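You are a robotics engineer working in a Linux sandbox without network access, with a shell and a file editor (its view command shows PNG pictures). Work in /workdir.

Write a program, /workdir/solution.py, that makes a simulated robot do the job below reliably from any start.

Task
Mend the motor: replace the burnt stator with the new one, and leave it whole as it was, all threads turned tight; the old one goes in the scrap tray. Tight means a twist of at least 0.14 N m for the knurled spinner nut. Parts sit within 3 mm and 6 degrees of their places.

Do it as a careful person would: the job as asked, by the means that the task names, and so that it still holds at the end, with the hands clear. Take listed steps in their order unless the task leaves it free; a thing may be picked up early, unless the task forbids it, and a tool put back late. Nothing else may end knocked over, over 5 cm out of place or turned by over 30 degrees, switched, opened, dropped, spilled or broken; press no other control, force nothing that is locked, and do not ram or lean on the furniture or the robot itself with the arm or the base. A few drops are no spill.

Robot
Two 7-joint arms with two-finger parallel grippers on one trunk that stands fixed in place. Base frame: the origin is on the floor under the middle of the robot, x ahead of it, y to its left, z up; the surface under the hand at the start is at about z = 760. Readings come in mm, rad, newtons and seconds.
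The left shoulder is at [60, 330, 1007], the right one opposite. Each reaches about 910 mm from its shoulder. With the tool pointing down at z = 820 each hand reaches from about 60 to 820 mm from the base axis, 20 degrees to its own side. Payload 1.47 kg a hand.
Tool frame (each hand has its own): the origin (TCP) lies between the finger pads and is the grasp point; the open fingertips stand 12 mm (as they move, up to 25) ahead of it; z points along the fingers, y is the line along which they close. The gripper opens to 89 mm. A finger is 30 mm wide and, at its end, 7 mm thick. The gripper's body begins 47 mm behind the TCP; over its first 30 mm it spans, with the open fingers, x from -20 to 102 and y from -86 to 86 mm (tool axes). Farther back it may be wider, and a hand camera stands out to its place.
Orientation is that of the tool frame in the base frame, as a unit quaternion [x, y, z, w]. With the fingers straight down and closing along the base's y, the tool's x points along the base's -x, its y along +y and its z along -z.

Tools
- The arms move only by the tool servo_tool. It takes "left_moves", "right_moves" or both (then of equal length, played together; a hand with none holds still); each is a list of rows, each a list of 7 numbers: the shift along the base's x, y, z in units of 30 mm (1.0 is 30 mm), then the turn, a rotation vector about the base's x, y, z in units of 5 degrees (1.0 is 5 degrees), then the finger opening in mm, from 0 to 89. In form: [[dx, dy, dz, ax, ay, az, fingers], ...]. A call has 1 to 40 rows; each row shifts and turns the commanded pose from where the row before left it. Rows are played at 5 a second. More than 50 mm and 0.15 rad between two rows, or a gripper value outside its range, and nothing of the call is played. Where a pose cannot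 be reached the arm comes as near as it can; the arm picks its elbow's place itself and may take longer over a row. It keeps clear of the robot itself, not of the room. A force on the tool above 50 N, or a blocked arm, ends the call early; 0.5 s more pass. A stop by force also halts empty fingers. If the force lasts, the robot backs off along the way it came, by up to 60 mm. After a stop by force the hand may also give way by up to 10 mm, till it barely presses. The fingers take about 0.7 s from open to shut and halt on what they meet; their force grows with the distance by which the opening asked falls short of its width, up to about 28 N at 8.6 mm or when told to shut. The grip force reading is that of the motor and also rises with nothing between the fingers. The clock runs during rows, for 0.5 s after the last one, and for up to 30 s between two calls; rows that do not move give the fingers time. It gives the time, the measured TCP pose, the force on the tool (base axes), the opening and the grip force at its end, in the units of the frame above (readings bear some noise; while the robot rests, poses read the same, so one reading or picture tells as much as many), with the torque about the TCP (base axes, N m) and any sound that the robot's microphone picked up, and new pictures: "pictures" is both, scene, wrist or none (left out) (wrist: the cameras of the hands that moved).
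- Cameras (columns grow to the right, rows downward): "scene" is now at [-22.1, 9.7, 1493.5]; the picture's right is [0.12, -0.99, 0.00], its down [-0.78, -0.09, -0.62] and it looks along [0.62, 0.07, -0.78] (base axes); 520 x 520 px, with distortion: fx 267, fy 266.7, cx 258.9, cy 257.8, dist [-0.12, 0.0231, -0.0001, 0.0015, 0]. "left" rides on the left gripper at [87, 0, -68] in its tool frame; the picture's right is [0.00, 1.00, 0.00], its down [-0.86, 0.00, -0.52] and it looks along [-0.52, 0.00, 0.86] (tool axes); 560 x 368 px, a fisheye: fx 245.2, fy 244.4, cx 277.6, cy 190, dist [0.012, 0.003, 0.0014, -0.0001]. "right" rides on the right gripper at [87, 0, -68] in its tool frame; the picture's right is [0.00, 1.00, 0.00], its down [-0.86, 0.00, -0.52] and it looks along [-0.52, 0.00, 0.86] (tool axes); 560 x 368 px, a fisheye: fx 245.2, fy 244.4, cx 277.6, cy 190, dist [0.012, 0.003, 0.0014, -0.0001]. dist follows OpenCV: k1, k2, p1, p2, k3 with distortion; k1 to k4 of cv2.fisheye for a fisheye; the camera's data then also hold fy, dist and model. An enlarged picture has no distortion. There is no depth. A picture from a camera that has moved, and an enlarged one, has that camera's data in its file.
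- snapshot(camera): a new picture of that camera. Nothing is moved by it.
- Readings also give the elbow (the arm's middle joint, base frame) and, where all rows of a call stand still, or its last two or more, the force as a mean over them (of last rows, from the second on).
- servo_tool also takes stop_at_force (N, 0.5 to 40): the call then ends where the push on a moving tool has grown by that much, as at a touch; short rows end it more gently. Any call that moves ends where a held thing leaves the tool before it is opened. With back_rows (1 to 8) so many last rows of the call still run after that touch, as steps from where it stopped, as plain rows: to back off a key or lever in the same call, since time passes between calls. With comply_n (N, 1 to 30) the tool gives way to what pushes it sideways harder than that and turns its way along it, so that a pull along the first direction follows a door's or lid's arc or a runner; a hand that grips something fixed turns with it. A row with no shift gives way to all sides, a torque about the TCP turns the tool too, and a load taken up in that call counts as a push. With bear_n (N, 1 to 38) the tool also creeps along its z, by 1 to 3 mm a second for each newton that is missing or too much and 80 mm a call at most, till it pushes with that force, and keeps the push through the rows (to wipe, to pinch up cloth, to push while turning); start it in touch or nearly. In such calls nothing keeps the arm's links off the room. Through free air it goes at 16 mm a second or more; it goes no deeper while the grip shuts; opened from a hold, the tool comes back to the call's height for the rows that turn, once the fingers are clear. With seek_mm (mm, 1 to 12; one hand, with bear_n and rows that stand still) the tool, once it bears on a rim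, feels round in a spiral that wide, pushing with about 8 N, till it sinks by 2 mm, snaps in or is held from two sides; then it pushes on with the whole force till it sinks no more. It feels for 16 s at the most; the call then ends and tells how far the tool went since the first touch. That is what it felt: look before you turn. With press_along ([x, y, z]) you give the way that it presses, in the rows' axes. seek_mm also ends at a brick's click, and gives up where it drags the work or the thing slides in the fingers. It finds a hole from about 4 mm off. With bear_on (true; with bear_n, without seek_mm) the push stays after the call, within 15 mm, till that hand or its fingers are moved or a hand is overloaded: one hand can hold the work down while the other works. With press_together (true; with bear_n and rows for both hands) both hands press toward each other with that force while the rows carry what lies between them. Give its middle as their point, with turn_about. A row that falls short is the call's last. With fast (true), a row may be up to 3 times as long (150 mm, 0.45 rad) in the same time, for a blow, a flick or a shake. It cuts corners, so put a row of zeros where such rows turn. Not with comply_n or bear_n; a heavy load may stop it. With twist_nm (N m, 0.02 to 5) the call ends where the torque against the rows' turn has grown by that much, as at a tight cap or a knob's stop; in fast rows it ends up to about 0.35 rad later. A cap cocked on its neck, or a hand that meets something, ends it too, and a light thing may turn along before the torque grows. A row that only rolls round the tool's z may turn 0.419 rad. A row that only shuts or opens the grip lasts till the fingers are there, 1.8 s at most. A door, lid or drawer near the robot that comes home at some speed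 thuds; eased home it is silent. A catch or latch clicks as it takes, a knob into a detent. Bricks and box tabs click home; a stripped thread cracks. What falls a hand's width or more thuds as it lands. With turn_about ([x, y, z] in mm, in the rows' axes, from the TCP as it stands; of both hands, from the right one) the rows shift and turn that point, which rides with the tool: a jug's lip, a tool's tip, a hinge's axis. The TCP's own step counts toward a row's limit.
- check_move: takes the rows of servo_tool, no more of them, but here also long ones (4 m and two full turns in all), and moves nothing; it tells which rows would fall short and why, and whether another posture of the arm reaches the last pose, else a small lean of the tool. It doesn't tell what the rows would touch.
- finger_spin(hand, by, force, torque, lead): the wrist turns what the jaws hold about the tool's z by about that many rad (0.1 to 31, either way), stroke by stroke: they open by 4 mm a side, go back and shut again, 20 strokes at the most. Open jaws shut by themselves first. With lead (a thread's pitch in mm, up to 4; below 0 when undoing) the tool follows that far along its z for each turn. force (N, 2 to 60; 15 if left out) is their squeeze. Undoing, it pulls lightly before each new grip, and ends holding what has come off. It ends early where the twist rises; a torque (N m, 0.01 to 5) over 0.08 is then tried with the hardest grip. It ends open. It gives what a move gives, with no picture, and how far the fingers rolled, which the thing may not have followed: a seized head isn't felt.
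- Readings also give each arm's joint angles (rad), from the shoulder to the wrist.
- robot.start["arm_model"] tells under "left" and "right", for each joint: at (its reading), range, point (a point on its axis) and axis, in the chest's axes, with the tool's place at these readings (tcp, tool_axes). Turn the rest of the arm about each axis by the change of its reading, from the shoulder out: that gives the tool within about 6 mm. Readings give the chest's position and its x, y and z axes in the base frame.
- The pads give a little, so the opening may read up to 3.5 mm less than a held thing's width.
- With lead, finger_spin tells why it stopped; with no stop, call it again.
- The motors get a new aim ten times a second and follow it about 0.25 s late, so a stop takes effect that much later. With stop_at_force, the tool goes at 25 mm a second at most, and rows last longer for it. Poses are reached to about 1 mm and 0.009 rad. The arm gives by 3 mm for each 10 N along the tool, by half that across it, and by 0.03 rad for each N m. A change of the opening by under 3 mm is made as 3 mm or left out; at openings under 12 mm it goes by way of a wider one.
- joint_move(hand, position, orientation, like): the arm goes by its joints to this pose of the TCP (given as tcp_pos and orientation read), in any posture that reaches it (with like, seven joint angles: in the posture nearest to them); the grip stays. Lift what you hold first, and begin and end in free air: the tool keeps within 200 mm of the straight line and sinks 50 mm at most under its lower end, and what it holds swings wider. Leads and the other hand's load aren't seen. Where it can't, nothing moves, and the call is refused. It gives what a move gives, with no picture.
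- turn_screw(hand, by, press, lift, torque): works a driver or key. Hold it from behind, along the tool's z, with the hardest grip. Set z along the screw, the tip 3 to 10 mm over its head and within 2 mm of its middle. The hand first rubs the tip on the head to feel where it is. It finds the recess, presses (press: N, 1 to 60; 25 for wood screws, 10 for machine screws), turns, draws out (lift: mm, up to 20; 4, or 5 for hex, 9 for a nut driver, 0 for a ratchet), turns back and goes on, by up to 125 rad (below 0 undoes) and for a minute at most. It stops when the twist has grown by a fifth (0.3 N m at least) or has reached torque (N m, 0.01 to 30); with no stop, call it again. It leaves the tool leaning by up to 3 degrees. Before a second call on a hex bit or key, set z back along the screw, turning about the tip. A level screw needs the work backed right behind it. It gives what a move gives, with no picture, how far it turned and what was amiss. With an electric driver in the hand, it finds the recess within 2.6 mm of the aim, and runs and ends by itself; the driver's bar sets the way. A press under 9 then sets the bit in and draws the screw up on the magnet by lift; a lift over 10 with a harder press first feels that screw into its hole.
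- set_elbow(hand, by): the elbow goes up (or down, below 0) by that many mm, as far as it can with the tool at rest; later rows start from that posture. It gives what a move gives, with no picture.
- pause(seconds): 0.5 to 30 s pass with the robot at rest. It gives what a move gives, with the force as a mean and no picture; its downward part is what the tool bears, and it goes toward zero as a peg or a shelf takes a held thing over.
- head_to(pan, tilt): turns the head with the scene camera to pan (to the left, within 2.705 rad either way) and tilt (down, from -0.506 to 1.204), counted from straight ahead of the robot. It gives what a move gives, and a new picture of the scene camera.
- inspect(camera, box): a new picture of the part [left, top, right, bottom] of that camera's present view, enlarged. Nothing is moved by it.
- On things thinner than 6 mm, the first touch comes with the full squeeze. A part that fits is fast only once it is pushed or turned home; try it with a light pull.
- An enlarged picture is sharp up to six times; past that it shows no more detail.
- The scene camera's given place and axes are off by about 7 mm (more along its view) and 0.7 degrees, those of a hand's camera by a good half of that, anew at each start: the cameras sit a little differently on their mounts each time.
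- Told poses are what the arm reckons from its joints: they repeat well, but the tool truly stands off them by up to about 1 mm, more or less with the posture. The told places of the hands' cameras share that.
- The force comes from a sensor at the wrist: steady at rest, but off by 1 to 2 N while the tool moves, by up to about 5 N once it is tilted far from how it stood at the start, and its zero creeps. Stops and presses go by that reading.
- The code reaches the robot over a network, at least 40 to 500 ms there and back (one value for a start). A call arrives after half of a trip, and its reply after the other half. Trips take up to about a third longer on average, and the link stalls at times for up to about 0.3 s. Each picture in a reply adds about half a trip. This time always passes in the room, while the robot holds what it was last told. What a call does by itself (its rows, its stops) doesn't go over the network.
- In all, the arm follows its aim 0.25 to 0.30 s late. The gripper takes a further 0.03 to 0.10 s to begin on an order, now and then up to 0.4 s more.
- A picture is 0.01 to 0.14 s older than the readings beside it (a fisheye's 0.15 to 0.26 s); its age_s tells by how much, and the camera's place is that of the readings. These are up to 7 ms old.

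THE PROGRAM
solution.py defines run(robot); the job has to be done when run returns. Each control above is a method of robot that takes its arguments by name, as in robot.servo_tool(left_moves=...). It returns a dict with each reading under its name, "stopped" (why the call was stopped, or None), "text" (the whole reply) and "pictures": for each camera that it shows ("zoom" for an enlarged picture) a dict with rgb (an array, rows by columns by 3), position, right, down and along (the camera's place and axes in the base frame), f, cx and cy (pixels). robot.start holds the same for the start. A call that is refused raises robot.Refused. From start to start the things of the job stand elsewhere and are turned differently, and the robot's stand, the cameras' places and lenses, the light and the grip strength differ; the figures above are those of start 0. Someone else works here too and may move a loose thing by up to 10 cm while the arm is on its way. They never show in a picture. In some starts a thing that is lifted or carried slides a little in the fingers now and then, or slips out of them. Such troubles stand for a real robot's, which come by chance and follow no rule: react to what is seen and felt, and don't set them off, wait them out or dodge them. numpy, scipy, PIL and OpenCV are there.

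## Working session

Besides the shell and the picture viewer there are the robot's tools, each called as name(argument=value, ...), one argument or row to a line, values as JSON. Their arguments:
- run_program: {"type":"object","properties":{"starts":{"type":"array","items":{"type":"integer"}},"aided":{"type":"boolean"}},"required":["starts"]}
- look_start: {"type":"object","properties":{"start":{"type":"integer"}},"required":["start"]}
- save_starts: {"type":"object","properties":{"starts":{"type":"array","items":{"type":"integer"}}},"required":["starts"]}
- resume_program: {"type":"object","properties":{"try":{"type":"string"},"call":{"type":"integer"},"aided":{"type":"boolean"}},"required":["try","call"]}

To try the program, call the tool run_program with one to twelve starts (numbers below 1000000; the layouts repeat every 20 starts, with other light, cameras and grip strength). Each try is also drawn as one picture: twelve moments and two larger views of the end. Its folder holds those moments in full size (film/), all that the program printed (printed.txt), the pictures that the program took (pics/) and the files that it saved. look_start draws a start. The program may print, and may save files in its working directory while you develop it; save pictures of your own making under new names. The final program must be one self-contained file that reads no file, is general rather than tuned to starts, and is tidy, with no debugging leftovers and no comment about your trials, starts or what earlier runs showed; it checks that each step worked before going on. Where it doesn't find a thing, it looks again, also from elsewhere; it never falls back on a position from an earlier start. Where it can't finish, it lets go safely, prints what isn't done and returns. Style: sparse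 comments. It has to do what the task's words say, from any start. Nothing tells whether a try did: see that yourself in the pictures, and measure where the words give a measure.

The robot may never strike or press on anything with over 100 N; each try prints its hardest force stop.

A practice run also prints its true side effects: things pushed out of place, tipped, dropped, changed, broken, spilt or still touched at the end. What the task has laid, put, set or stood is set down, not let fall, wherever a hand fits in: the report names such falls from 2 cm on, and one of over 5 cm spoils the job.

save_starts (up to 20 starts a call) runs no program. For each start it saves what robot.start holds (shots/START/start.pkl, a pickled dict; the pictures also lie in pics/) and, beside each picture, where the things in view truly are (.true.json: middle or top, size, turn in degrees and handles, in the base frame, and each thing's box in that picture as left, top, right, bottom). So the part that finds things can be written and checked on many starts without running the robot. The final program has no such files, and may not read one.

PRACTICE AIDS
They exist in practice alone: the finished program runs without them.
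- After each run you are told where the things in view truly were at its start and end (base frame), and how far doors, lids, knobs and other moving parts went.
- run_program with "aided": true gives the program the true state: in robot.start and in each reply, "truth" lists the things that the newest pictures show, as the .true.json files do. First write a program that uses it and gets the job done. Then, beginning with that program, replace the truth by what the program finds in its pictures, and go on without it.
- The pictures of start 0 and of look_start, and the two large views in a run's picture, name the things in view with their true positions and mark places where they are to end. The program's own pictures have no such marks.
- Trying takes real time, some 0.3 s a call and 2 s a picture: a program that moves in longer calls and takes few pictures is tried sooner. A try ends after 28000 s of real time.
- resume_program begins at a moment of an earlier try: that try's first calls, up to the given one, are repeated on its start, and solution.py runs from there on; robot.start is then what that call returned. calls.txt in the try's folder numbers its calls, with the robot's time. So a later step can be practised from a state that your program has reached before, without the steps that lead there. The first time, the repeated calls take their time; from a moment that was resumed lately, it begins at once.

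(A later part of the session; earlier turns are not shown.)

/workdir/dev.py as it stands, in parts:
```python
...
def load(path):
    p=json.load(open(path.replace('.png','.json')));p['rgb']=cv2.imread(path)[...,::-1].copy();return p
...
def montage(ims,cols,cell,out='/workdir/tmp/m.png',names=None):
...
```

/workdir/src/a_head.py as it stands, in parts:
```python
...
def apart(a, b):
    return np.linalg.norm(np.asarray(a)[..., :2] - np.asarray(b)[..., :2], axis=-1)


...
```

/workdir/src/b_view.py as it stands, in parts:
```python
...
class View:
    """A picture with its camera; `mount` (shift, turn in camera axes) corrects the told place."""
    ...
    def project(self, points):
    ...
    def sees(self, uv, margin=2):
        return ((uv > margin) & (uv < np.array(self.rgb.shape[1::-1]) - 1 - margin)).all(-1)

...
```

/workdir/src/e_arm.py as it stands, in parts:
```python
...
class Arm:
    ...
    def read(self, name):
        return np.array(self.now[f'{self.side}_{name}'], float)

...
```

run_program(
  starts=[304,305,306,307,308,309,310,311,312,313,314,315],
)

```text
start 304: the program ran to its end; ended at 564 s after 353 calls; force stops 0; side effects: none; picture: runs/039_start304/film.png
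truly, at the start (base frame, mm): new stator middle [552.0, 79.0, 777.0], turned 136.0 degrees; motor bell middle [507.0, 196.0, 831.0], turned -90.0 degrees; long carbon propeller middle [507.0, 196.0, 849.0], turned -90.0 degrees; red drive washer middle [507.0, 196.0, 859.0], turned -90.0 degrees; knurled spinner nut middle [507.0, 196.0, 877.0], turned -90.0 degrees; burnt stator middle [507.0, 196.0, 828.0], turned -90.0 degrees; scrap tray top [527.0, -66.0, 773.0], turned -90.0 degrees; lid middle [684.0, -55.0, 866.0], turned -90.0 degrees; thrust stand middle [507.0, 196.0, 821.0], turned -90.0 degrees; scrap tray middle [527.0, -66.0, 781.0], turned -90.0 degrees; teal kit board middle [507.0, 196.0, 764.0], turned -90.0 degrees; propeller tub middle [684.0, -55.0, 814.0], turned -90.0 degrees; motor leaflet middle [725.0, 196.0, 875.0], turned -90.0 degrees
truly, at the end (base frame, mm): new stator middle [506.0, 196.0, 828.0], turned 59.0 degrees; motor bell middle [506.0, 196.0, 831.0], turned -91.0 degrees; long carbon propeller middle [506.0, 196.0, 849.0], turned -91.0 degrees; red drive washer middle [506.0, 196.0, 859.0], turned -145.0 degrees; knurled spinner nut middle [507.0, 196.0, 877.0], turned 2.0 degrees; burnt stator middle [527.0, -65.0, 781.0], turned 0.0 degrees; scrap tray top [527.0, -66.0, 773.0], turned -90.0 degrees; memory card middle [411.0, 654.0, 765.0], turned -3.0 degrees; memory card middle [438.0, 654.0, 765.0], turned 0.0 degrees; memory card middle [465.0, 654.0, 765.0], turned 3.0 degrees; usb stick middle [532.0, 654.0, 768.0], turned 6.0 degrees; thrust stand middle [507.0, 196.0, 821.0], turned -90.0 degrees; teal kit board middle [507.0, 196.0, 764.0], turned -90.0 degrees
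truly, parts that move: yaw stick turns from 0 (shut) to 25 (open) degrees: -0 at the start, -0 to -0 on the way, -0 at the end; remote's LEVEL button slides from 0 (shut) to 2 (open) mm: -0 at the start, -0 to -0 on the way, -0 at the end; remote's POWER button slides from 0 (shut) to 2 (open) mm: -0 at the start, -0 to -0 on the way, -0 at the end; throttle stick turns from 0 (shut) to 25 (open) degrees: -0 at the start, -0 to -0 on the way, -0 at the end; remote's PHOTO button slides from 0 (shut) to 2 (open) mm: -0 at the start, -0 to -0 on the way, -0 at the end; dotted left-hand rear propeller turns from 0 (shut) to 360 (open) degrees: -0 at the start, -0 to -0 on the way, -0 at the end; rear left drone arm turns from 0 (shut) to 52 (open) degrees: 52 at the start, 52 to 52 on the way, 52 at the end; TEST button slides from 0 (shut) to 2 (open) mm: -0 at the start, -0 to -0 on the way, -0 at the end
Again: the drive washer slipped out of the fingers
The motor is mended

start 305: the program ran to its end; ended at 542 s after 304 calls; force stops 0; side effects: none; picture: runs/039_start305/film.png
truly, at the start (base frame, mm): new stator middle [544.0, 138.0, 777.0], turned -46.0 degrees; motor bell middle [607.0, 246.0, 831.0], turned -90.0 degrees; long carbon propeller middle [607.0, 246.0, 849.0], turned -90.0 degrees; red drive washer middle [607.0, 246.0, 859.0], turned -90.0 degrees; knurled spinner nut middle [607.0, 246.0, 877.0], turned -90.0 degrees; scrap tray top [577.0, 24.0, 773.0], turned 158.0 degrees; scrap tray middle [577.0, 24.0, 781.0], turned 158.0 degrees; thrust stand middle [607.0, 246.0, 821.0], turned -90.0 degrees; teal kit board middle [607.0, 246.0, 764.0], turned -90.0 degrees
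truly, at the end (base frame, mm): new stator middle [608.0, 245.0, 828.0], turned -60.0 degrees; motor bell middle [607.0, 245.0, 831.0], turned -91.0 degrees; long carbon propeller middle [607.0, 245.0, 849.0], turned -91.0 degrees; red drive washer middle [607.0, 245.0, 859.0], turned -91.0 degrees; knurled spinner nut middle [608.0, 245.0, 877.0], turned -14.0 degrees; burnt stator middle [578.0, 24.0, 781.0], turned -110.0 degrees; scrap tray top [577.0, 24.0, 773.0], turned 158.0 degrees; memory card middle [511.0, 704.0, 765.0], turned -3.0 degrees
truly, parts that move: yaw stick turns from 0 (shut) to 25 (open) degrees: -0 at the start, -0 to -0 on the way, -0 at the end; throttle stick turns from 0 (shut) to 25 (open) degrees: -0 at the start, -0 to -0 on the way, -0 at the end; rear left drone arm turns from 0 (shut) to 52 (open) degrees: 52 at the start, 52 to 52 on the way, 52 at the end; dotted left-hand rear propeller turns from 0 (shut) to 360 (open) degrees: -0 at the start, -0 to -0 on the way, -0 at the end
The motor is mended

start 306: the program ran to its end; ended at 552 s after 364 calls; force stops 0; side effects: none; picture: runs/039_start306/film.png
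truly, at the start (base frame, mm): new stator middle [414.0, -163.0, 777.0], turned -88.0 degrees; motor bell middle [507.0, 46.0, 831.0], turned -90.0 degrees; long carbon propeller middle [507.0, 46.0, 849.0], turned -90.0 degrees; red drive washer middle [507.0, 46.0, 859.0], turned -90.0 degrees; knurled spinner nut middle [507.0, 46.0, 877.0], turned -90.0 degrees; burnt stator middle [507.0, 46.0, 828.0], turned -90.0 degrees; scrap tray top [527.0, -216.0, 773.0], turned -90.0 degrees; thrust stand middle [507.0, 46.0, 821.0], turned -90.0 degrees; teal kit board middle [507.0, 46.0, 764.0], turned -90.0 degrees; motor leaflet middle [725.0, 46.0, 875.0], turned -90.0 degrees; scrap tray middle [527.0, -216.0, 781.0], turned -90.0 degrees; yaw stick middle [745.0, 275.0, 810.0], turned to -0.0 degrees (shut 0.0, open 25.0); lid middle [684.0, -205.0, 866.0], turned -90.0 degrees; drone remote middle [725.0, 331.0, 775.0], turned -83.0 degrees; throttle stick middle [731.0, 390.0, 810.0], turned to -0.0 degrees (shut 0.0, open 25.0)
truly, at the end (base frame, mm): new stator middle [507.0, 46.0, 828.0], turned -87.0 degrees; motor bell middle [507.0, 46.0, 831.0], turned -91.0 degrees; long carbon propeller middle [507.0, 46.0, 849.0], turned -91.0 degrees; red drive washer middle [507.0, 46.0, 859.0], turned -91.0 degrees; knurled spinner nut middle [507.0, 46.0, 877.0], turned -49.0 degrees; burnt stator middle [527.0, -218.0, 781.0], turned 5.0 degrees; scrap tray top [527.0, -216.0, 773.0], turned -90.0 degrees; memory card middle [411.0, 504.0, 765.0], turned -3.0 degrees; memory card middle [438.0, 504.0, 765.0], turned 0.0 degrees; memory card middle [465.0, 504.0, 765.0], turned 3.0 degrees; usb stick middle [532.0, 504.0, 768.0], turned 6.0 degrees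; parts tray middle [532.0, 577.0, 777.0], turned 0.0 degrees; hex key set middle [532.0, 654.0, 778.0], turned 0.0 degrees; scrap tray middle [527.0, -216.0, 781.0], turned -90.0 degrees
truly, parts that move: yaw stick turns from 0 (shut) to 25 (open) degrees: -0 at the start, -0 to -0 on the way, -0 at the end; throttle stick turns from 0 (shut) to 25 (open) degrees: -0 at the start, -0 to -0 on the way, -0 at the end; rear left drone arm turns from 0 (shut) to 52 (open) degrees: 52 at the start, 52 to 52 on the way, 52 at the end; dotted left-hand rear propeller turns from 0 (shut) to 360 (open) degrees: -0 at the start, -0 to -0 on the way, -0 at the end; TEST button slides from 0 (shut) to 2 (open) mm: -0 at the start, -0 to -0 on the way, -0 at the end
Again: the propeller is turned
The motor is mended

start 307: the program ran to its end; ended at 518 s after 328 calls; force stops 0; side effects: none; picture: runs/039_start307/film.png
truly, at the start (base frame, mm): new stator middle [489.0, 11.0, 777.0], turned -56.0 degrees; motor bell middle [507.0, 146.0, 831.0], turned -90.0 degrees; long carbon propeller middle [507.0, 146.0, 849.0], turned -90.0 degrees; red drive washer middle [507.0, 146.0, 859.0], turned -90.0 degrees; knurled spinner nut middle [507.0, 146.0, 877.0], turned -90.0 degrees; burnt stator middle [507.0, 146.0, 828.0], turned -90.0 degrees; scrap tray top [527.0, -116.0, 773.0], turned -90.0 degrees; thrust stand middle [507.0, 146.0, 821.0], turned -90.0 degrees; scrap tray middle [527.0, -116.0, 781.0], turned -90.0 degrees; teal kit board middle [507.0, 146.0, 764.0], turned -90.0 degrees; lid middle [684.0, -105.0, 866.0], turned -90.0 degrees; propeller tub middle [684.0, -105.0, 814.0], turned -90.0 degrees; motor leaflet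 middle [725.0, 146.0, 875.0], turned -90.0 degrees
truly, at the end (base frame, mm): new stator middle [506.0, 146.0, 828.0], turned -60.0 degrees; motor bell middle [506.0, 146.0, 831.0], turned -151.0 degrees; long carbon propeller middle [506.0, 146.0, 849.0], turned -91.0 degrees; red drive washer middle [506.0, 146.0, 859.0], turned -109.0 degrees; knurled spinner nut middle [507.0, 146.0, 877.0], turned 10.0 degrees; burnt stator middle [527.0, -116.0, 781.0], turned 0.0 degrees; scrap tray top [527.0, -116.0, 773.0], turned -90.0 degrees; memory card middle [411.0, 604.0, 765.0], turned -3.0 degrees; memory card middle [438.0, 604.0, 765.0], turned 0.0 degrees; memory card middle [465.0, 604.0, 765.0], turned 3.0 degrees; usb stick middle [532.0, 604.0, 768.0], turned 6.0 degrees; parts tray middle [532.0, 677.0, 777.0], turned 0.0 degrees
truly, parts that move: yaw stick turns from 0 (shut) to 25 (open) degrees: -0 at the start, -0 to -0 on the way, -0 at the end; rear left drone arm turns from 0 (shut) to 52 (open) degrees: 52 at the start, 52 to 52 on the way, 52 at the end; throttle stick turns from 0 (shut) to 25 (open) degrees: -0 at the start, -0 to -0 on the way, -0 at the end; dotted left-hand rear propeller turns from 0 (shut) to 360 (open) degrees: -0 at the start, -0 to -0 on the way, -0 at the end; TEST button slides from 0 (shut) to 2 (open) mm: -0 at the start, -0 to -0 on the way, -0 at the end; remote's MOTORS button slides from 0 (shut) to 2 (open) mm: -0 at the start, -0 to -0 on the way, -0 at the end; remote's LEVEL button slides from 0 (shut) to 2 (open) mm: -0 at the start, -0 to -0 on the way, -0 at the end; remote's POWER button slides from 0 (shut) to 2 (open) mm: -0 at the start, -0 to -0 on the way, -0 at the end
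The motor is mended

start 308: the program ran to its end; ended at 584 s after 332 calls; force stops 0; side effects: none; picture: runs/039_start308/film.png
truly, at the start (base frame, mm): new stator middle [577.0, -35.0, 777.0], turned -125.0 degrees; motor bell middle [557.0, 96.0, 831.0], turned -90.0 degrees; long carbon propeller middle [557.0, 96.0, 849.0], turned -90.0 degrees; knurled spinner nut middle [557.0, 96.0, 877.0], turned -90.0 degrees; scrap tray top [577.0, -166.0, 773.0], turned -90.0 degrees; scrap tray middle [577.0, -166.0, 781.0], turned -90.0 degrees; thrust stand middle [557.0, 96.0, 821.0], turned -90.0 degrees; teal kit board middle [557.0, 96.0, 764.0], turned -90.0 degrees; lid middle [734.0, -155.0, 866.0], turned -90.0 degrees; propeller tub middle [734.0, -155.0, 814.0], turned -90.0 degrees
truly, at the end (base frame, mm): new stator middle [557.0, 96.0, 828.0], turned -120.0 degrees; motor bell middle [557.0, 96.0, 831.0], turned -91.0 degrees; long carbon propeller middle [557.0, 96.0, 849.0], turned -91.0 degrees; red drive washer middle [557.0, 97.0, 859.0], turned -93.0 degrees; knurled spinner nut middle [557.0, 96.0, 877.0], turned -76.0 degrees; burnt stator middle [577.0, -167.0, 781.0], turned 0.0 degrees; scrap tray top [577.0, -166.0, 773.0], turned -90.0 degrees; memory card middle [461.0, 554.0, 765.0], turned -3.0 degrees; memory card middle [488.0, 554.0, 765.0], turned 0.0 degrees; memory card middle [515.0, 554.0, 765.0], turned 3.0 degrees; usb stick middle [582.0, 554.0, 768.0], turned 6.0 degrees; parts tray middle [582.0, 627.0, 777.0], turned 0.0 degrees
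truly, parts that move: yaw stick turns from 0 (shut) to 25 (open) degrees: -0 at the start, -0 to -0 on the way, -0 at the end; rear left drone arm turns from 0 (shut) to 52 (open) degrees: 52 at the start, 52 to 52 on the way, 52 at the end; throttle stick turns from 0 (shut) to 25 (open) degrees: -0 at the start, -0 to -0 on the way, -0 at the end; TEST button slides from 0 (shut) to 2 (open) mm: -0 at the start, -0 to -0 on the way, -0 at the end
The motor is mended

start 309: the program ran to its end; ended at 657 s after 363 calls; force stops 0; side effects: none; picture: runs/039_start309/film.png
truly, at the start (base frame, mm): new stator middle [556.0, -22.0, 777.0], turned 69.0 degrees; motor bell middle [607.0, 146.0, 831.0], turned -90.0 degrees; long carbon propeller middle [607.0, 146.0, 849.0], turned -90.0 degrees; knurled spinner nut middle [607.0, 146.0, 877.0], turned -90.0 degrees; scrap tray top [627.0, -116.0, 773.0], turned -90.0 degrees; scrap tray middle [627.0, -116.0, 781.0], turned -90.0 degrees
truly, at the end (base frame, mm): new stator middle [606.0, 145.0, 828.0], turned 60.0 degrees; motor bell middle [606.0, 146.0, 831.0], turned -149.0 degrees; long carbon propeller middle [606.0, 146.0, 849.0], turned -91.0 degrees; red drive washer middle [606.0, 146.0, 859.0], turned -89.0 degrees; knurled spinner nut middle [606.0, 146.0, 877.0], turned -36.0 degrees; burnt stator middle [627.0, -116.0, 781.0], turned 5.0 degrees; scrap tray top [627.0, -116.0, 773.0], turned -90.0 degrees; memory card middle [511.0, 604.0, 765.0], turned -3.0 degrees; memory card middle [538.0, 604.0, 765.0], turned 0.0 degrees; memory card middle [565.0, 604.0, 765.0], turned 3.0 degrees
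truly, parts that move: rear left drone arm turns from 0 (shut) to 52 (open) degrees: 52 at the start, 52 to 52 on the way, 52 at the end; throttle stick turns from 0 (shut) to 25 (open) degrees: -0 at the start, -0 to -0 on the way, -0 at the end; TEST button slides from 0 (shut) to 2 (open) mm: -0 at the start, -0 to -0 on the way, -0 at the end; remote's MOTORS button slides from 0 (shut) to 2 (open) mm: -0 at the start, -0 to -0 on the way, -0 at the end; remote's LEVEL button slides from 0 (shut) to 2 (open) mm: -0 at the start, -0 to -0 on the way, -0 at the end; remote's POWER button slides from 0 (shut) to 2 (open) mm: -0 at the start, -0 to -0 on the way, -0 at the end; remote's COMPASS button slides from 0 (shut) to 2 (open) mm: -0 at the start, -0 to -0 on the way, -0 at the end; remote's PHOTO button slides from 0 (shut) to 2 (open) mm: -0 at the start, -0 to -0 on the way, -0 at the end
The motor is mended

start 310: the program ran to its end; ended at 513 s after 339 calls; force stops 0; side effects: none; picture: runs/039_start310/film.png
truly, at the start (base frame, mm): new stator middle [364.0, 63.0, 777.0], turned 99.0 degrees; motor bell middle [457.0, 196.0, 831.0], turned -90.0 degrees; long carbon propeller middle [457.0, 196.0, 849.0], turned -90.0 degrees; red drive washer middle [457.0, 196.0, 859.0], turned -90.0 degrees; knurled spinner nut middle [457.0, 196.0, 877.0], turned -90.0 degrees; burnt stator middle [457.0, 196.0, 828.0], turned -90.0 degrees; scrap tray top [457.0, 37.0, 773.0], turned -11.0 degrees; lid middle [634.0, -55.0, 866.0], turned -90.0 degrees; thrust stand middle [457.0, 196.0, 821.0], turned -90.0 degrees; teal kit board middle [457.0, 196.0, 764.0], turned -90.0 degrees; scrap tray middle [457.0, 37.0, 781.0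], turned -11.0 degrees; propeller tub middle [634.0, -55.0, 814.0], turned -90.0 degrees; remote's PHOTO button middle [650.0, 421.0, 793.0], slid to -0.0 (shut 0.0, open 2.0); remote's COMPASS button middle [647.0, 449.0, 793.0], slid to -0.0 (shut 0.0, open 2.0); remote's LEVEL button middle [643.0, 477.0, 793.0], slid to -0.0 (shut 0.0, open 2.0); motor leaflet middle [675.0, 196.0, 875.0], turned -90.0 degrees
truly, at the end (base frame, mm): new stator middle [456.0, 196.0, 828.0], turned 0.0 degrees; motor bell middle [456.0, 196.0, 831.0], turned -91.0 degrees; long carbon propeller middle [456.0, 196.0, 849.0], turned -91.0 degrees; red drive washer middle [456.0, 196.0, 859.0], turned -92.0 degrees; knurled spinner nut middle [456.0, 196.0, 877.0], turned 29.0 degrees; burnt stator middle [456.0, 36.0, 781.0], turned -106.0 degrees; scrap tray top [457.0, 37.0, 773.0], turned -11.0 degrees; memory card middle [361.0, 654.0, 765.0], turned -3.0 degrees; memory card middle [388.0, 654.0, 765.0], turned 0.0 degrees; memory card middle [415.0, 654.0, 765.0], turned 3.0 degrees; usb stick middle [482.0, 654.0, 768.0], turned 6.0 degrees; thrust stand middle [456.0, 196.0, 821.0], turned -91.0 degrees; teal kit board middle [457.0, 196.0, 764.0], turned -90.0 degrees; remote's LEVEL button middle [643.0, 477.0, 793.0], slid to -0.0 (shut 0.0, open 2.0); remote's MOTORS button middle [640.0, 505.0, 793.0], slid to -0.0 (shut 0.0, open 2.0); remote's COMPASS button middle [647.0, 449.0, 793.0], slid to -0.0 (shut 0.0, open 2.0)
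truly, parts that move: remote's PHOTO button slides from 0 (shut) to 2 (open) mm: -0 at the start, -0 to -0 on the way, -0 at the end; remote's COMPASS button slides from 0 (shut) to 2 (open) mm: -0 at the start, -0 to -0 on the way, -0 at the end; remote's LEVEL button slides from 0 (shut) to 2 (open) mm: -0 at the start, -0 to -0 on the way, -0 at the end; remote's MOTORS button slides from 0 (shut) to 2 (open) mm: -0 at the start, -0 to -0 on the way, -0 at the end; yaw stick turns from 0 (shut) to 25 (open) degrees: -0 at the start, -0 to -0 on the way, -0 at the end; remote's POWER button slides from 0 (shut) to 2 (open) mm: -0 at the start, -0 to -0 on the way, -0 at the end; throttle stick turns from 0 (shut) to 25 (open) degrees: -0 at the start, -0 to -0 on the way, -0 at the end; dotted left-hand rear propeller turns from 0 (shut) to 360 (open) degrees: -0 at the start, -0 to -0 on the way, -0 at the end
Again: the new stator is turned
The motor is mended

start 311: the program ran to its end; ended at 515 s after 315 calls; force stops 0; side effects: none; picture: runs/039_start311/film.png
truly, at the start (base frame, mm): new stator middle [509.0, 134.0, 777.0], turned 81.0 degrees; motor bell middle [607.0, 196.0, 831.0], turned -90.0 degrees; long carbon propeller middle [607.0, 196.0, 849.0], turned -90.0 degrees; red drive washer middle [607.0, 196.0, 859.0], turned -90.0 degrees; knurled spinner nut middle [607.0, 196.0, 877.0], turned -90.0 degrees; scrap tray top [650.0, 50.0, 773.0], turned -15.0 degrees; scrap tray middle [650.0, 50.0, 781.0], turned -15.0 degrees; lid middle [784.0, -55.0, 866.0], turned -90.0 degrees; memory card middle [511.0, 654.0, 765.0], turned -3.0 degrees; propeller tub middle [784.0, -55.0, 814.0], turned -90.0 degrees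; thrust stand middle [607.0, 196.0, 821.0], turned -90.0 degrees; memory card middle [538.0, 654.0, 765.0], turned 0.0 degrees; memory card middle [565.0, 654.0, 765.0], turned 3.0 degrees; teal kit board middle [607.0, 196.0, 764.0], turned -90.0 degrees; usb stick middle [632.0, 654.0, 768.0], turned 6.0 degrees
truly, at the end (base frame, mm): new stator middle [607.0, 197.0, 828.0], turned 89.0 degrees; motor bell middle [607.0, 196.0, 831.0], turned -90.0 degrees; long carbon propeller middle [607.0, 197.0, 849.0], turned -90.0 degrees; red drive washer middle [607.0, 197.0, 859.0], turned -88.0 degrees; knurled spinner nut middle [607.0, 196.0, 877.0], turned -13.0 degrees; burnt stator middle [649.0, 50.0, 781.0], turned -110.0 degrees; scrap tray top [650.0, 50.0, 773.0], turned -15.0 degrees; memory card middle [511.0, 654.0, 765.0], turned -3.0 degrees; memory card middle [538.0, 654.0, 765.0], turned 0.0 degrees; memory card middle [565.0, 654.0, 765.0], turned 3.0 degrees
truly, parts that move: yaw stick turns from 0 (shut) to 25 (open) degrees: -0 at the start, -0 to -0 on the way, -0 at the end; remote's POWER button slides from 0 (shut) to 2 (open) mm: -0 at the start, -0 to -0 on the way, -0 at the end; throttle stick turns from 0 (shut) to 25 (open) degrees: -0 at the start, -0 to -0 on the way, -0 at the end
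The motor is mended

start 312: the program ran to its end; ended at 529 s after 322 calls; force stops 0; side effects: none; picture: runs/039_start312/film.png
truly, at the start (base frame, mm): new stator middle [612.0, 123.0, 777.0], turned -71.0 degrees; motor bell middle [557.0, 246.0, 831.0], turned -90.0 degrees; long carbon propeller middle [557.0, 246.0, 849.0], turned -90.0 degrees; red drive washer middle [557.0, 246.0, 859.0], turned -90.0 degrees; knurled spinner nut middle [557.0, 246.0, 877.0], turned -90.0 degrees; burnt stator middle [557.0, 246.0, 828.0], turned -90.0 degrees; scrap tray top [577.0, -16.0, 773.0], turned -90.0 degrees; thrust stand middle [557.0, 246.0, 821.0], turned -90.0 degrees; scrap tray middle [577.0, -16.0, 781.0], turned -90.0 degrees; teal kit board middle [557.0, 246.0, 764.0], turned -90.0 degrees; lid middle [734.0, -5.0, 866.0], turned -90.0 degrees; propeller tub middle [734.0, -5.0, 814.0], turned -90.0 degrees; motor leaflet middle [775.0, 246.0, 875.0], turned -90.0 degrees
truly, at the end (base frame, mm): new stator middle [557.0, 246.0, 828.0], turned -151.0 degrees; motor bell middle [557.0, 246.0, 831.0], turned -91.0 degrees; long carbon propeller middle [557.0, 245.0, 849.0], turned -91.0 degrees; red drive washer middle [557.0, 246.0, 859.0], turned -90.0 degrees; knurled spinner nut middle [557.0, 246.0, 877.0], turned 2.0 degrees; burnt stator middle [578.0, -17.0, 781.0], turned 0.0 degrees; scrap tray top [577.0, -16.0, 773.0], turned -90.0 degrees; memory card middle [461.0, 704.0, 765.0], turned -3.0 degrees; thrust stand middle [557.0, 246.0, 821.0], turned -90.0 degrees; memory card middle [488.0, 704.0, 765.0], turned 0.0 degrees; teal kit board middle [557.0, 246.0, 764.0], turned -90.0 degrees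; memory card middle [515.0, 704.0, 765.0], turned 3.0 degrees
truly, parts that move: yaw stick turns from 0 (shut) to 25 (open) degrees: -0 at the start, -0 to -0 on the way, -0 at the end; rear left drone arm turns from 0 (shut) to 52 (open) degrees: 52 at the start, 52 to 52 on the way, 52 at the end; throttle stick turns from 0 (shut) to 25 (open) degrees: -0 at the start, -0 to -0 on the way, -0 at the end; TEST button slides from 0 (shut) to 2 (open) mm: -0 at the start, -0 to -0 on the way, -0 at the end
The motor is mended

start 313: the program ran to its end; ended at 594 s after 347 calls; force stops 0; side effects: none; picture: runs/039_start313/film.png
truly, at the start (base frame, mm): new stator middle [705.0, -85.0, 777.0], turned 10.0 degrees; motor bell middle [657.0, 46.0, 831.0], turned -90.0 degrees; long carbon propeller middle [657.0, 46.0, 849.0], turned -90.0 degrees; red drive washer middle [657.0, 46.0, 859.0], turned -90.0 degrees; knurled spinner nut middle [657.0, 46.0, 877.0], turned -90.0 degrees; scrap tray top [677.0, -216.0, 773.0], turned -90.0 degrees; thrust stand middle [657.0, 46.0, 821.0], turned -90.0 degrees; teal kit board middle [657.0, 46.0, 764.0], turned -90.0 degrees; scrap tray middle [677.0, -216.0, 781.0], turned -90.0 degrees
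truly, at the end (base frame, mm): motor bell middle [656.0, 46.0, 831.0], turned -86.0 degrees; long carbon propeller middle [656.0, 46.0, 849.0], turned -90.0 degrees; red drive washer middle [656.0, 47.0, 859.0], turned -88.0 degrees; knurled spinner nut middle [656.0, 46.0, 877.0], turned -48.0 degrees; burnt stator middle [678.0, -216.0, 781.0], turned -31.0 degrees; scrap tray top [676.0, -216.0, 773.0], turned -90.0 degrees; memory card middle [561.0, 504.0, 765.0], turned -3.0 degrees; memory card middle [588.0, 504.0, 765.0], turned 0.0 degrees; memory card middle [615.0, 504.0, 765.0], turned 3.0 degrees
truly, parts that move: yaw stick turns from 0 (shut) to 25 (open) degrees: -0 at the start, -0 to -0 on the way, -0 at the end; rear left drone arm turns from 0 (shut) to 52 (open) degrees: 52 at the start, 52 to 52 on the way, 52 at the end; throttle stick turns from 0 (shut) to 25 (open) degrees: -0 at the start, -0 to -0 on the way, -0 at the end; TEST button slides from 0 (shut) to 2 (open) mm: -0 at the start, -0 to -0 on the way, -0 at the end
The motor is mended

start 314: the program ran to its end; ended at 602 s after 348 calls; force stops 0; side effects: none; picture: runs/039_start314/film.png
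truly, at the start (base frame, mm): new stator middle [615.0, -112.0, 777.0], turned -29.0 degrees; motor bell middle [607.0, 46.0, 831.0], turned -90.0 degrees; long carbon propeller middle [607.0, 46.0, 849.0], turned -90.0 degrees; red drive washer middle [607.0, 46.0, 859.0], turned -90.0 degrees; knurled spinner nut middle [607.0, 46.0, 877.0], turned -90.0 degrees; scrap tray top [627.0, -216.0, 773.0], turned -90.0 degrees; scrap tray middle [627.0, -216.0, 781.0], turned -90.0 degrees; thrust stand middle [607.0, 46.0, 821.0], turned -90.0 degrees; teal kit board middle [607.0, 46.0, 764.0], turned -90.0 degrees; lid middle [784.0, -205.0, 866.0], turned -90.0 degrees; memory card middle [511.0, 504.0, 765.0], turned -3.0 degrees; propeller tub middle [784.0, -205.0, 814.0], turned -90.0 degrees; memory card middle [538.0, 504.0, 765.0], turned 0.0 degrees; memory card middle [565.0, 504.0, 765.0], turned 3.0 degrees
truly, at the end (base frame, mm): new stator middle [607.0, 46.0, 828.0], turned -30.0 degrees; motor bell middle [607.0, 46.0, 831.0], turned -92.0 degrees; long carbon propeller middle [607.0, 46.0, 849.0], turned -91.0 degrees; red drive washer middle [607.0, 46.0, 859.0], turned -91.0 degrees; knurled spinner nut middle [607.0, 46.0, 877.0], turned -24.0 degrees; burnt stator middle [627.0, -217.0, 781.0], turned 0.0 degrees; scrap tray top [627.0, -216.0, 773.0], turned -90.0 degrees; memory card middle [511.0, 504.0, 765.0], turned -3.0 degrees; memory card middle [538.0, 504.0, 765.0], turned 0.0 degrees; memory card middle [565.0, 504.0, 765.0], turned 3.0 degrees; usb stick middle [632.0, 504.0, 768.0], turned 6.0 degrees; parts tray middle [632.0, 577.0, 777.0], turned 0.0 degrees
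truly, parts that move: yaw stick turns from 0 (shut) to 25 (open) degrees: -0 at the start, -0 to -0 on the way, -0 at the end; rear left drone arm turns from 0 (shut) to 52 (open) degrees: 52 at the start, 52 to 52 on the way, 52 at the end; throttle stick turns from 0 (shut) to 25 (open) degrees: -0 at the start, -0 to -0 on the way, -0 at the end; TEST button slides from 0 (shut) to 2 (open) mm: -0 at the start, -0 to -0 on the way, -0 at the end
The motor is mended

start 315: the program ran to its end; ended at 607 s after 357 calls; force stops 0; side effects: none; picture: runs/039_start315/film.png
truly, at the start (base frame, mm): new stator middle [703.0, 40.0, 777.0], turned -176.0 degrees; motor bell middle [607.0, 46.0, 831.0], turned -90.0 degrees; long carbon propeller middle [607.0, 46.0, 849.0], turned -90.0 degrees; knurled spinner nut middle [607.0, 46.0, 877.0], turned -90.0 degrees; scrap tray top [573.0, -114.0, 773.0], turned -51.0 degrees; thrust stand middle [607.0, 46.0, 821.0], turned -90.0 degrees; scrap tray middle [573.0, -114.0, 781.0], turned -51.0 degrees; teal kit board middle [607.0, 46.0, 764.0], turned -90.0 degrees
truly, at the end (base frame, mm): new stator middle [607.0, 47.0, 828.0], turned 61.0 degrees; motor bell middle [607.0, 47.0, 831.0], turned -92.0 degrees; long carbon propeller middle [607.0, 46.0, 849.0], turned -91.0 degrees; red drive washer middle [607.0, 46.0, 859.0], turned -101.0 degrees; knurled spinner nut middle [607.0, 46.0, 877.0], turned -12.0 degrees; burnt stator middle [571.0, -113.0, 781.0], turned -139.0 degrees; scrap tray top [573.0, -114.0, 773.0], turned -51.0 degrees; memory card middle [511.0, 504.0, 765.0], turned -3.0 degrees; memory card middle [538.0, 504.0, 765.0], turned 0.0 degrees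; memory card middle [565.0, 504.0, 765.0], turned 3.0 degrees; usb stick middle [632.0, 504.0, 768.0], turned 6.0 degrees
truly, parts that move: yaw stick turns from 0 (shut) to 25 (open) degrees: -0 at the start, -0 to -0 on the way, -0 at the end; throttle stick turns from 0 (shut) to 25 (open) degrees: -0 at the start, -0 to -0 on the way, -0 at the end
Again: the bell is turned
The motor is mended
```

```bash
cd /workdir && rm -f tmp/m.png && ls runs/039_start313/pics | grep -c zoom.png; python - <<'E'
exec(open('/workdir/dev.py').read())
F=sorted(glob.glob('runs/039_start313/pics/*_zoom.png'))
best=[]
for f in F:
    v=View(load(f));p=np.array([656,46,828.])
    if v.sees(v.project(p)) and v.eye[2]<1030 and apart(v.eye,p)<100: best.append((f,v.rgb))
best=best[-15:]
montage([b[1] for b in best],5,300,names=[os.path.basename(b[0]) for b in best])
E
```

```text
45
```

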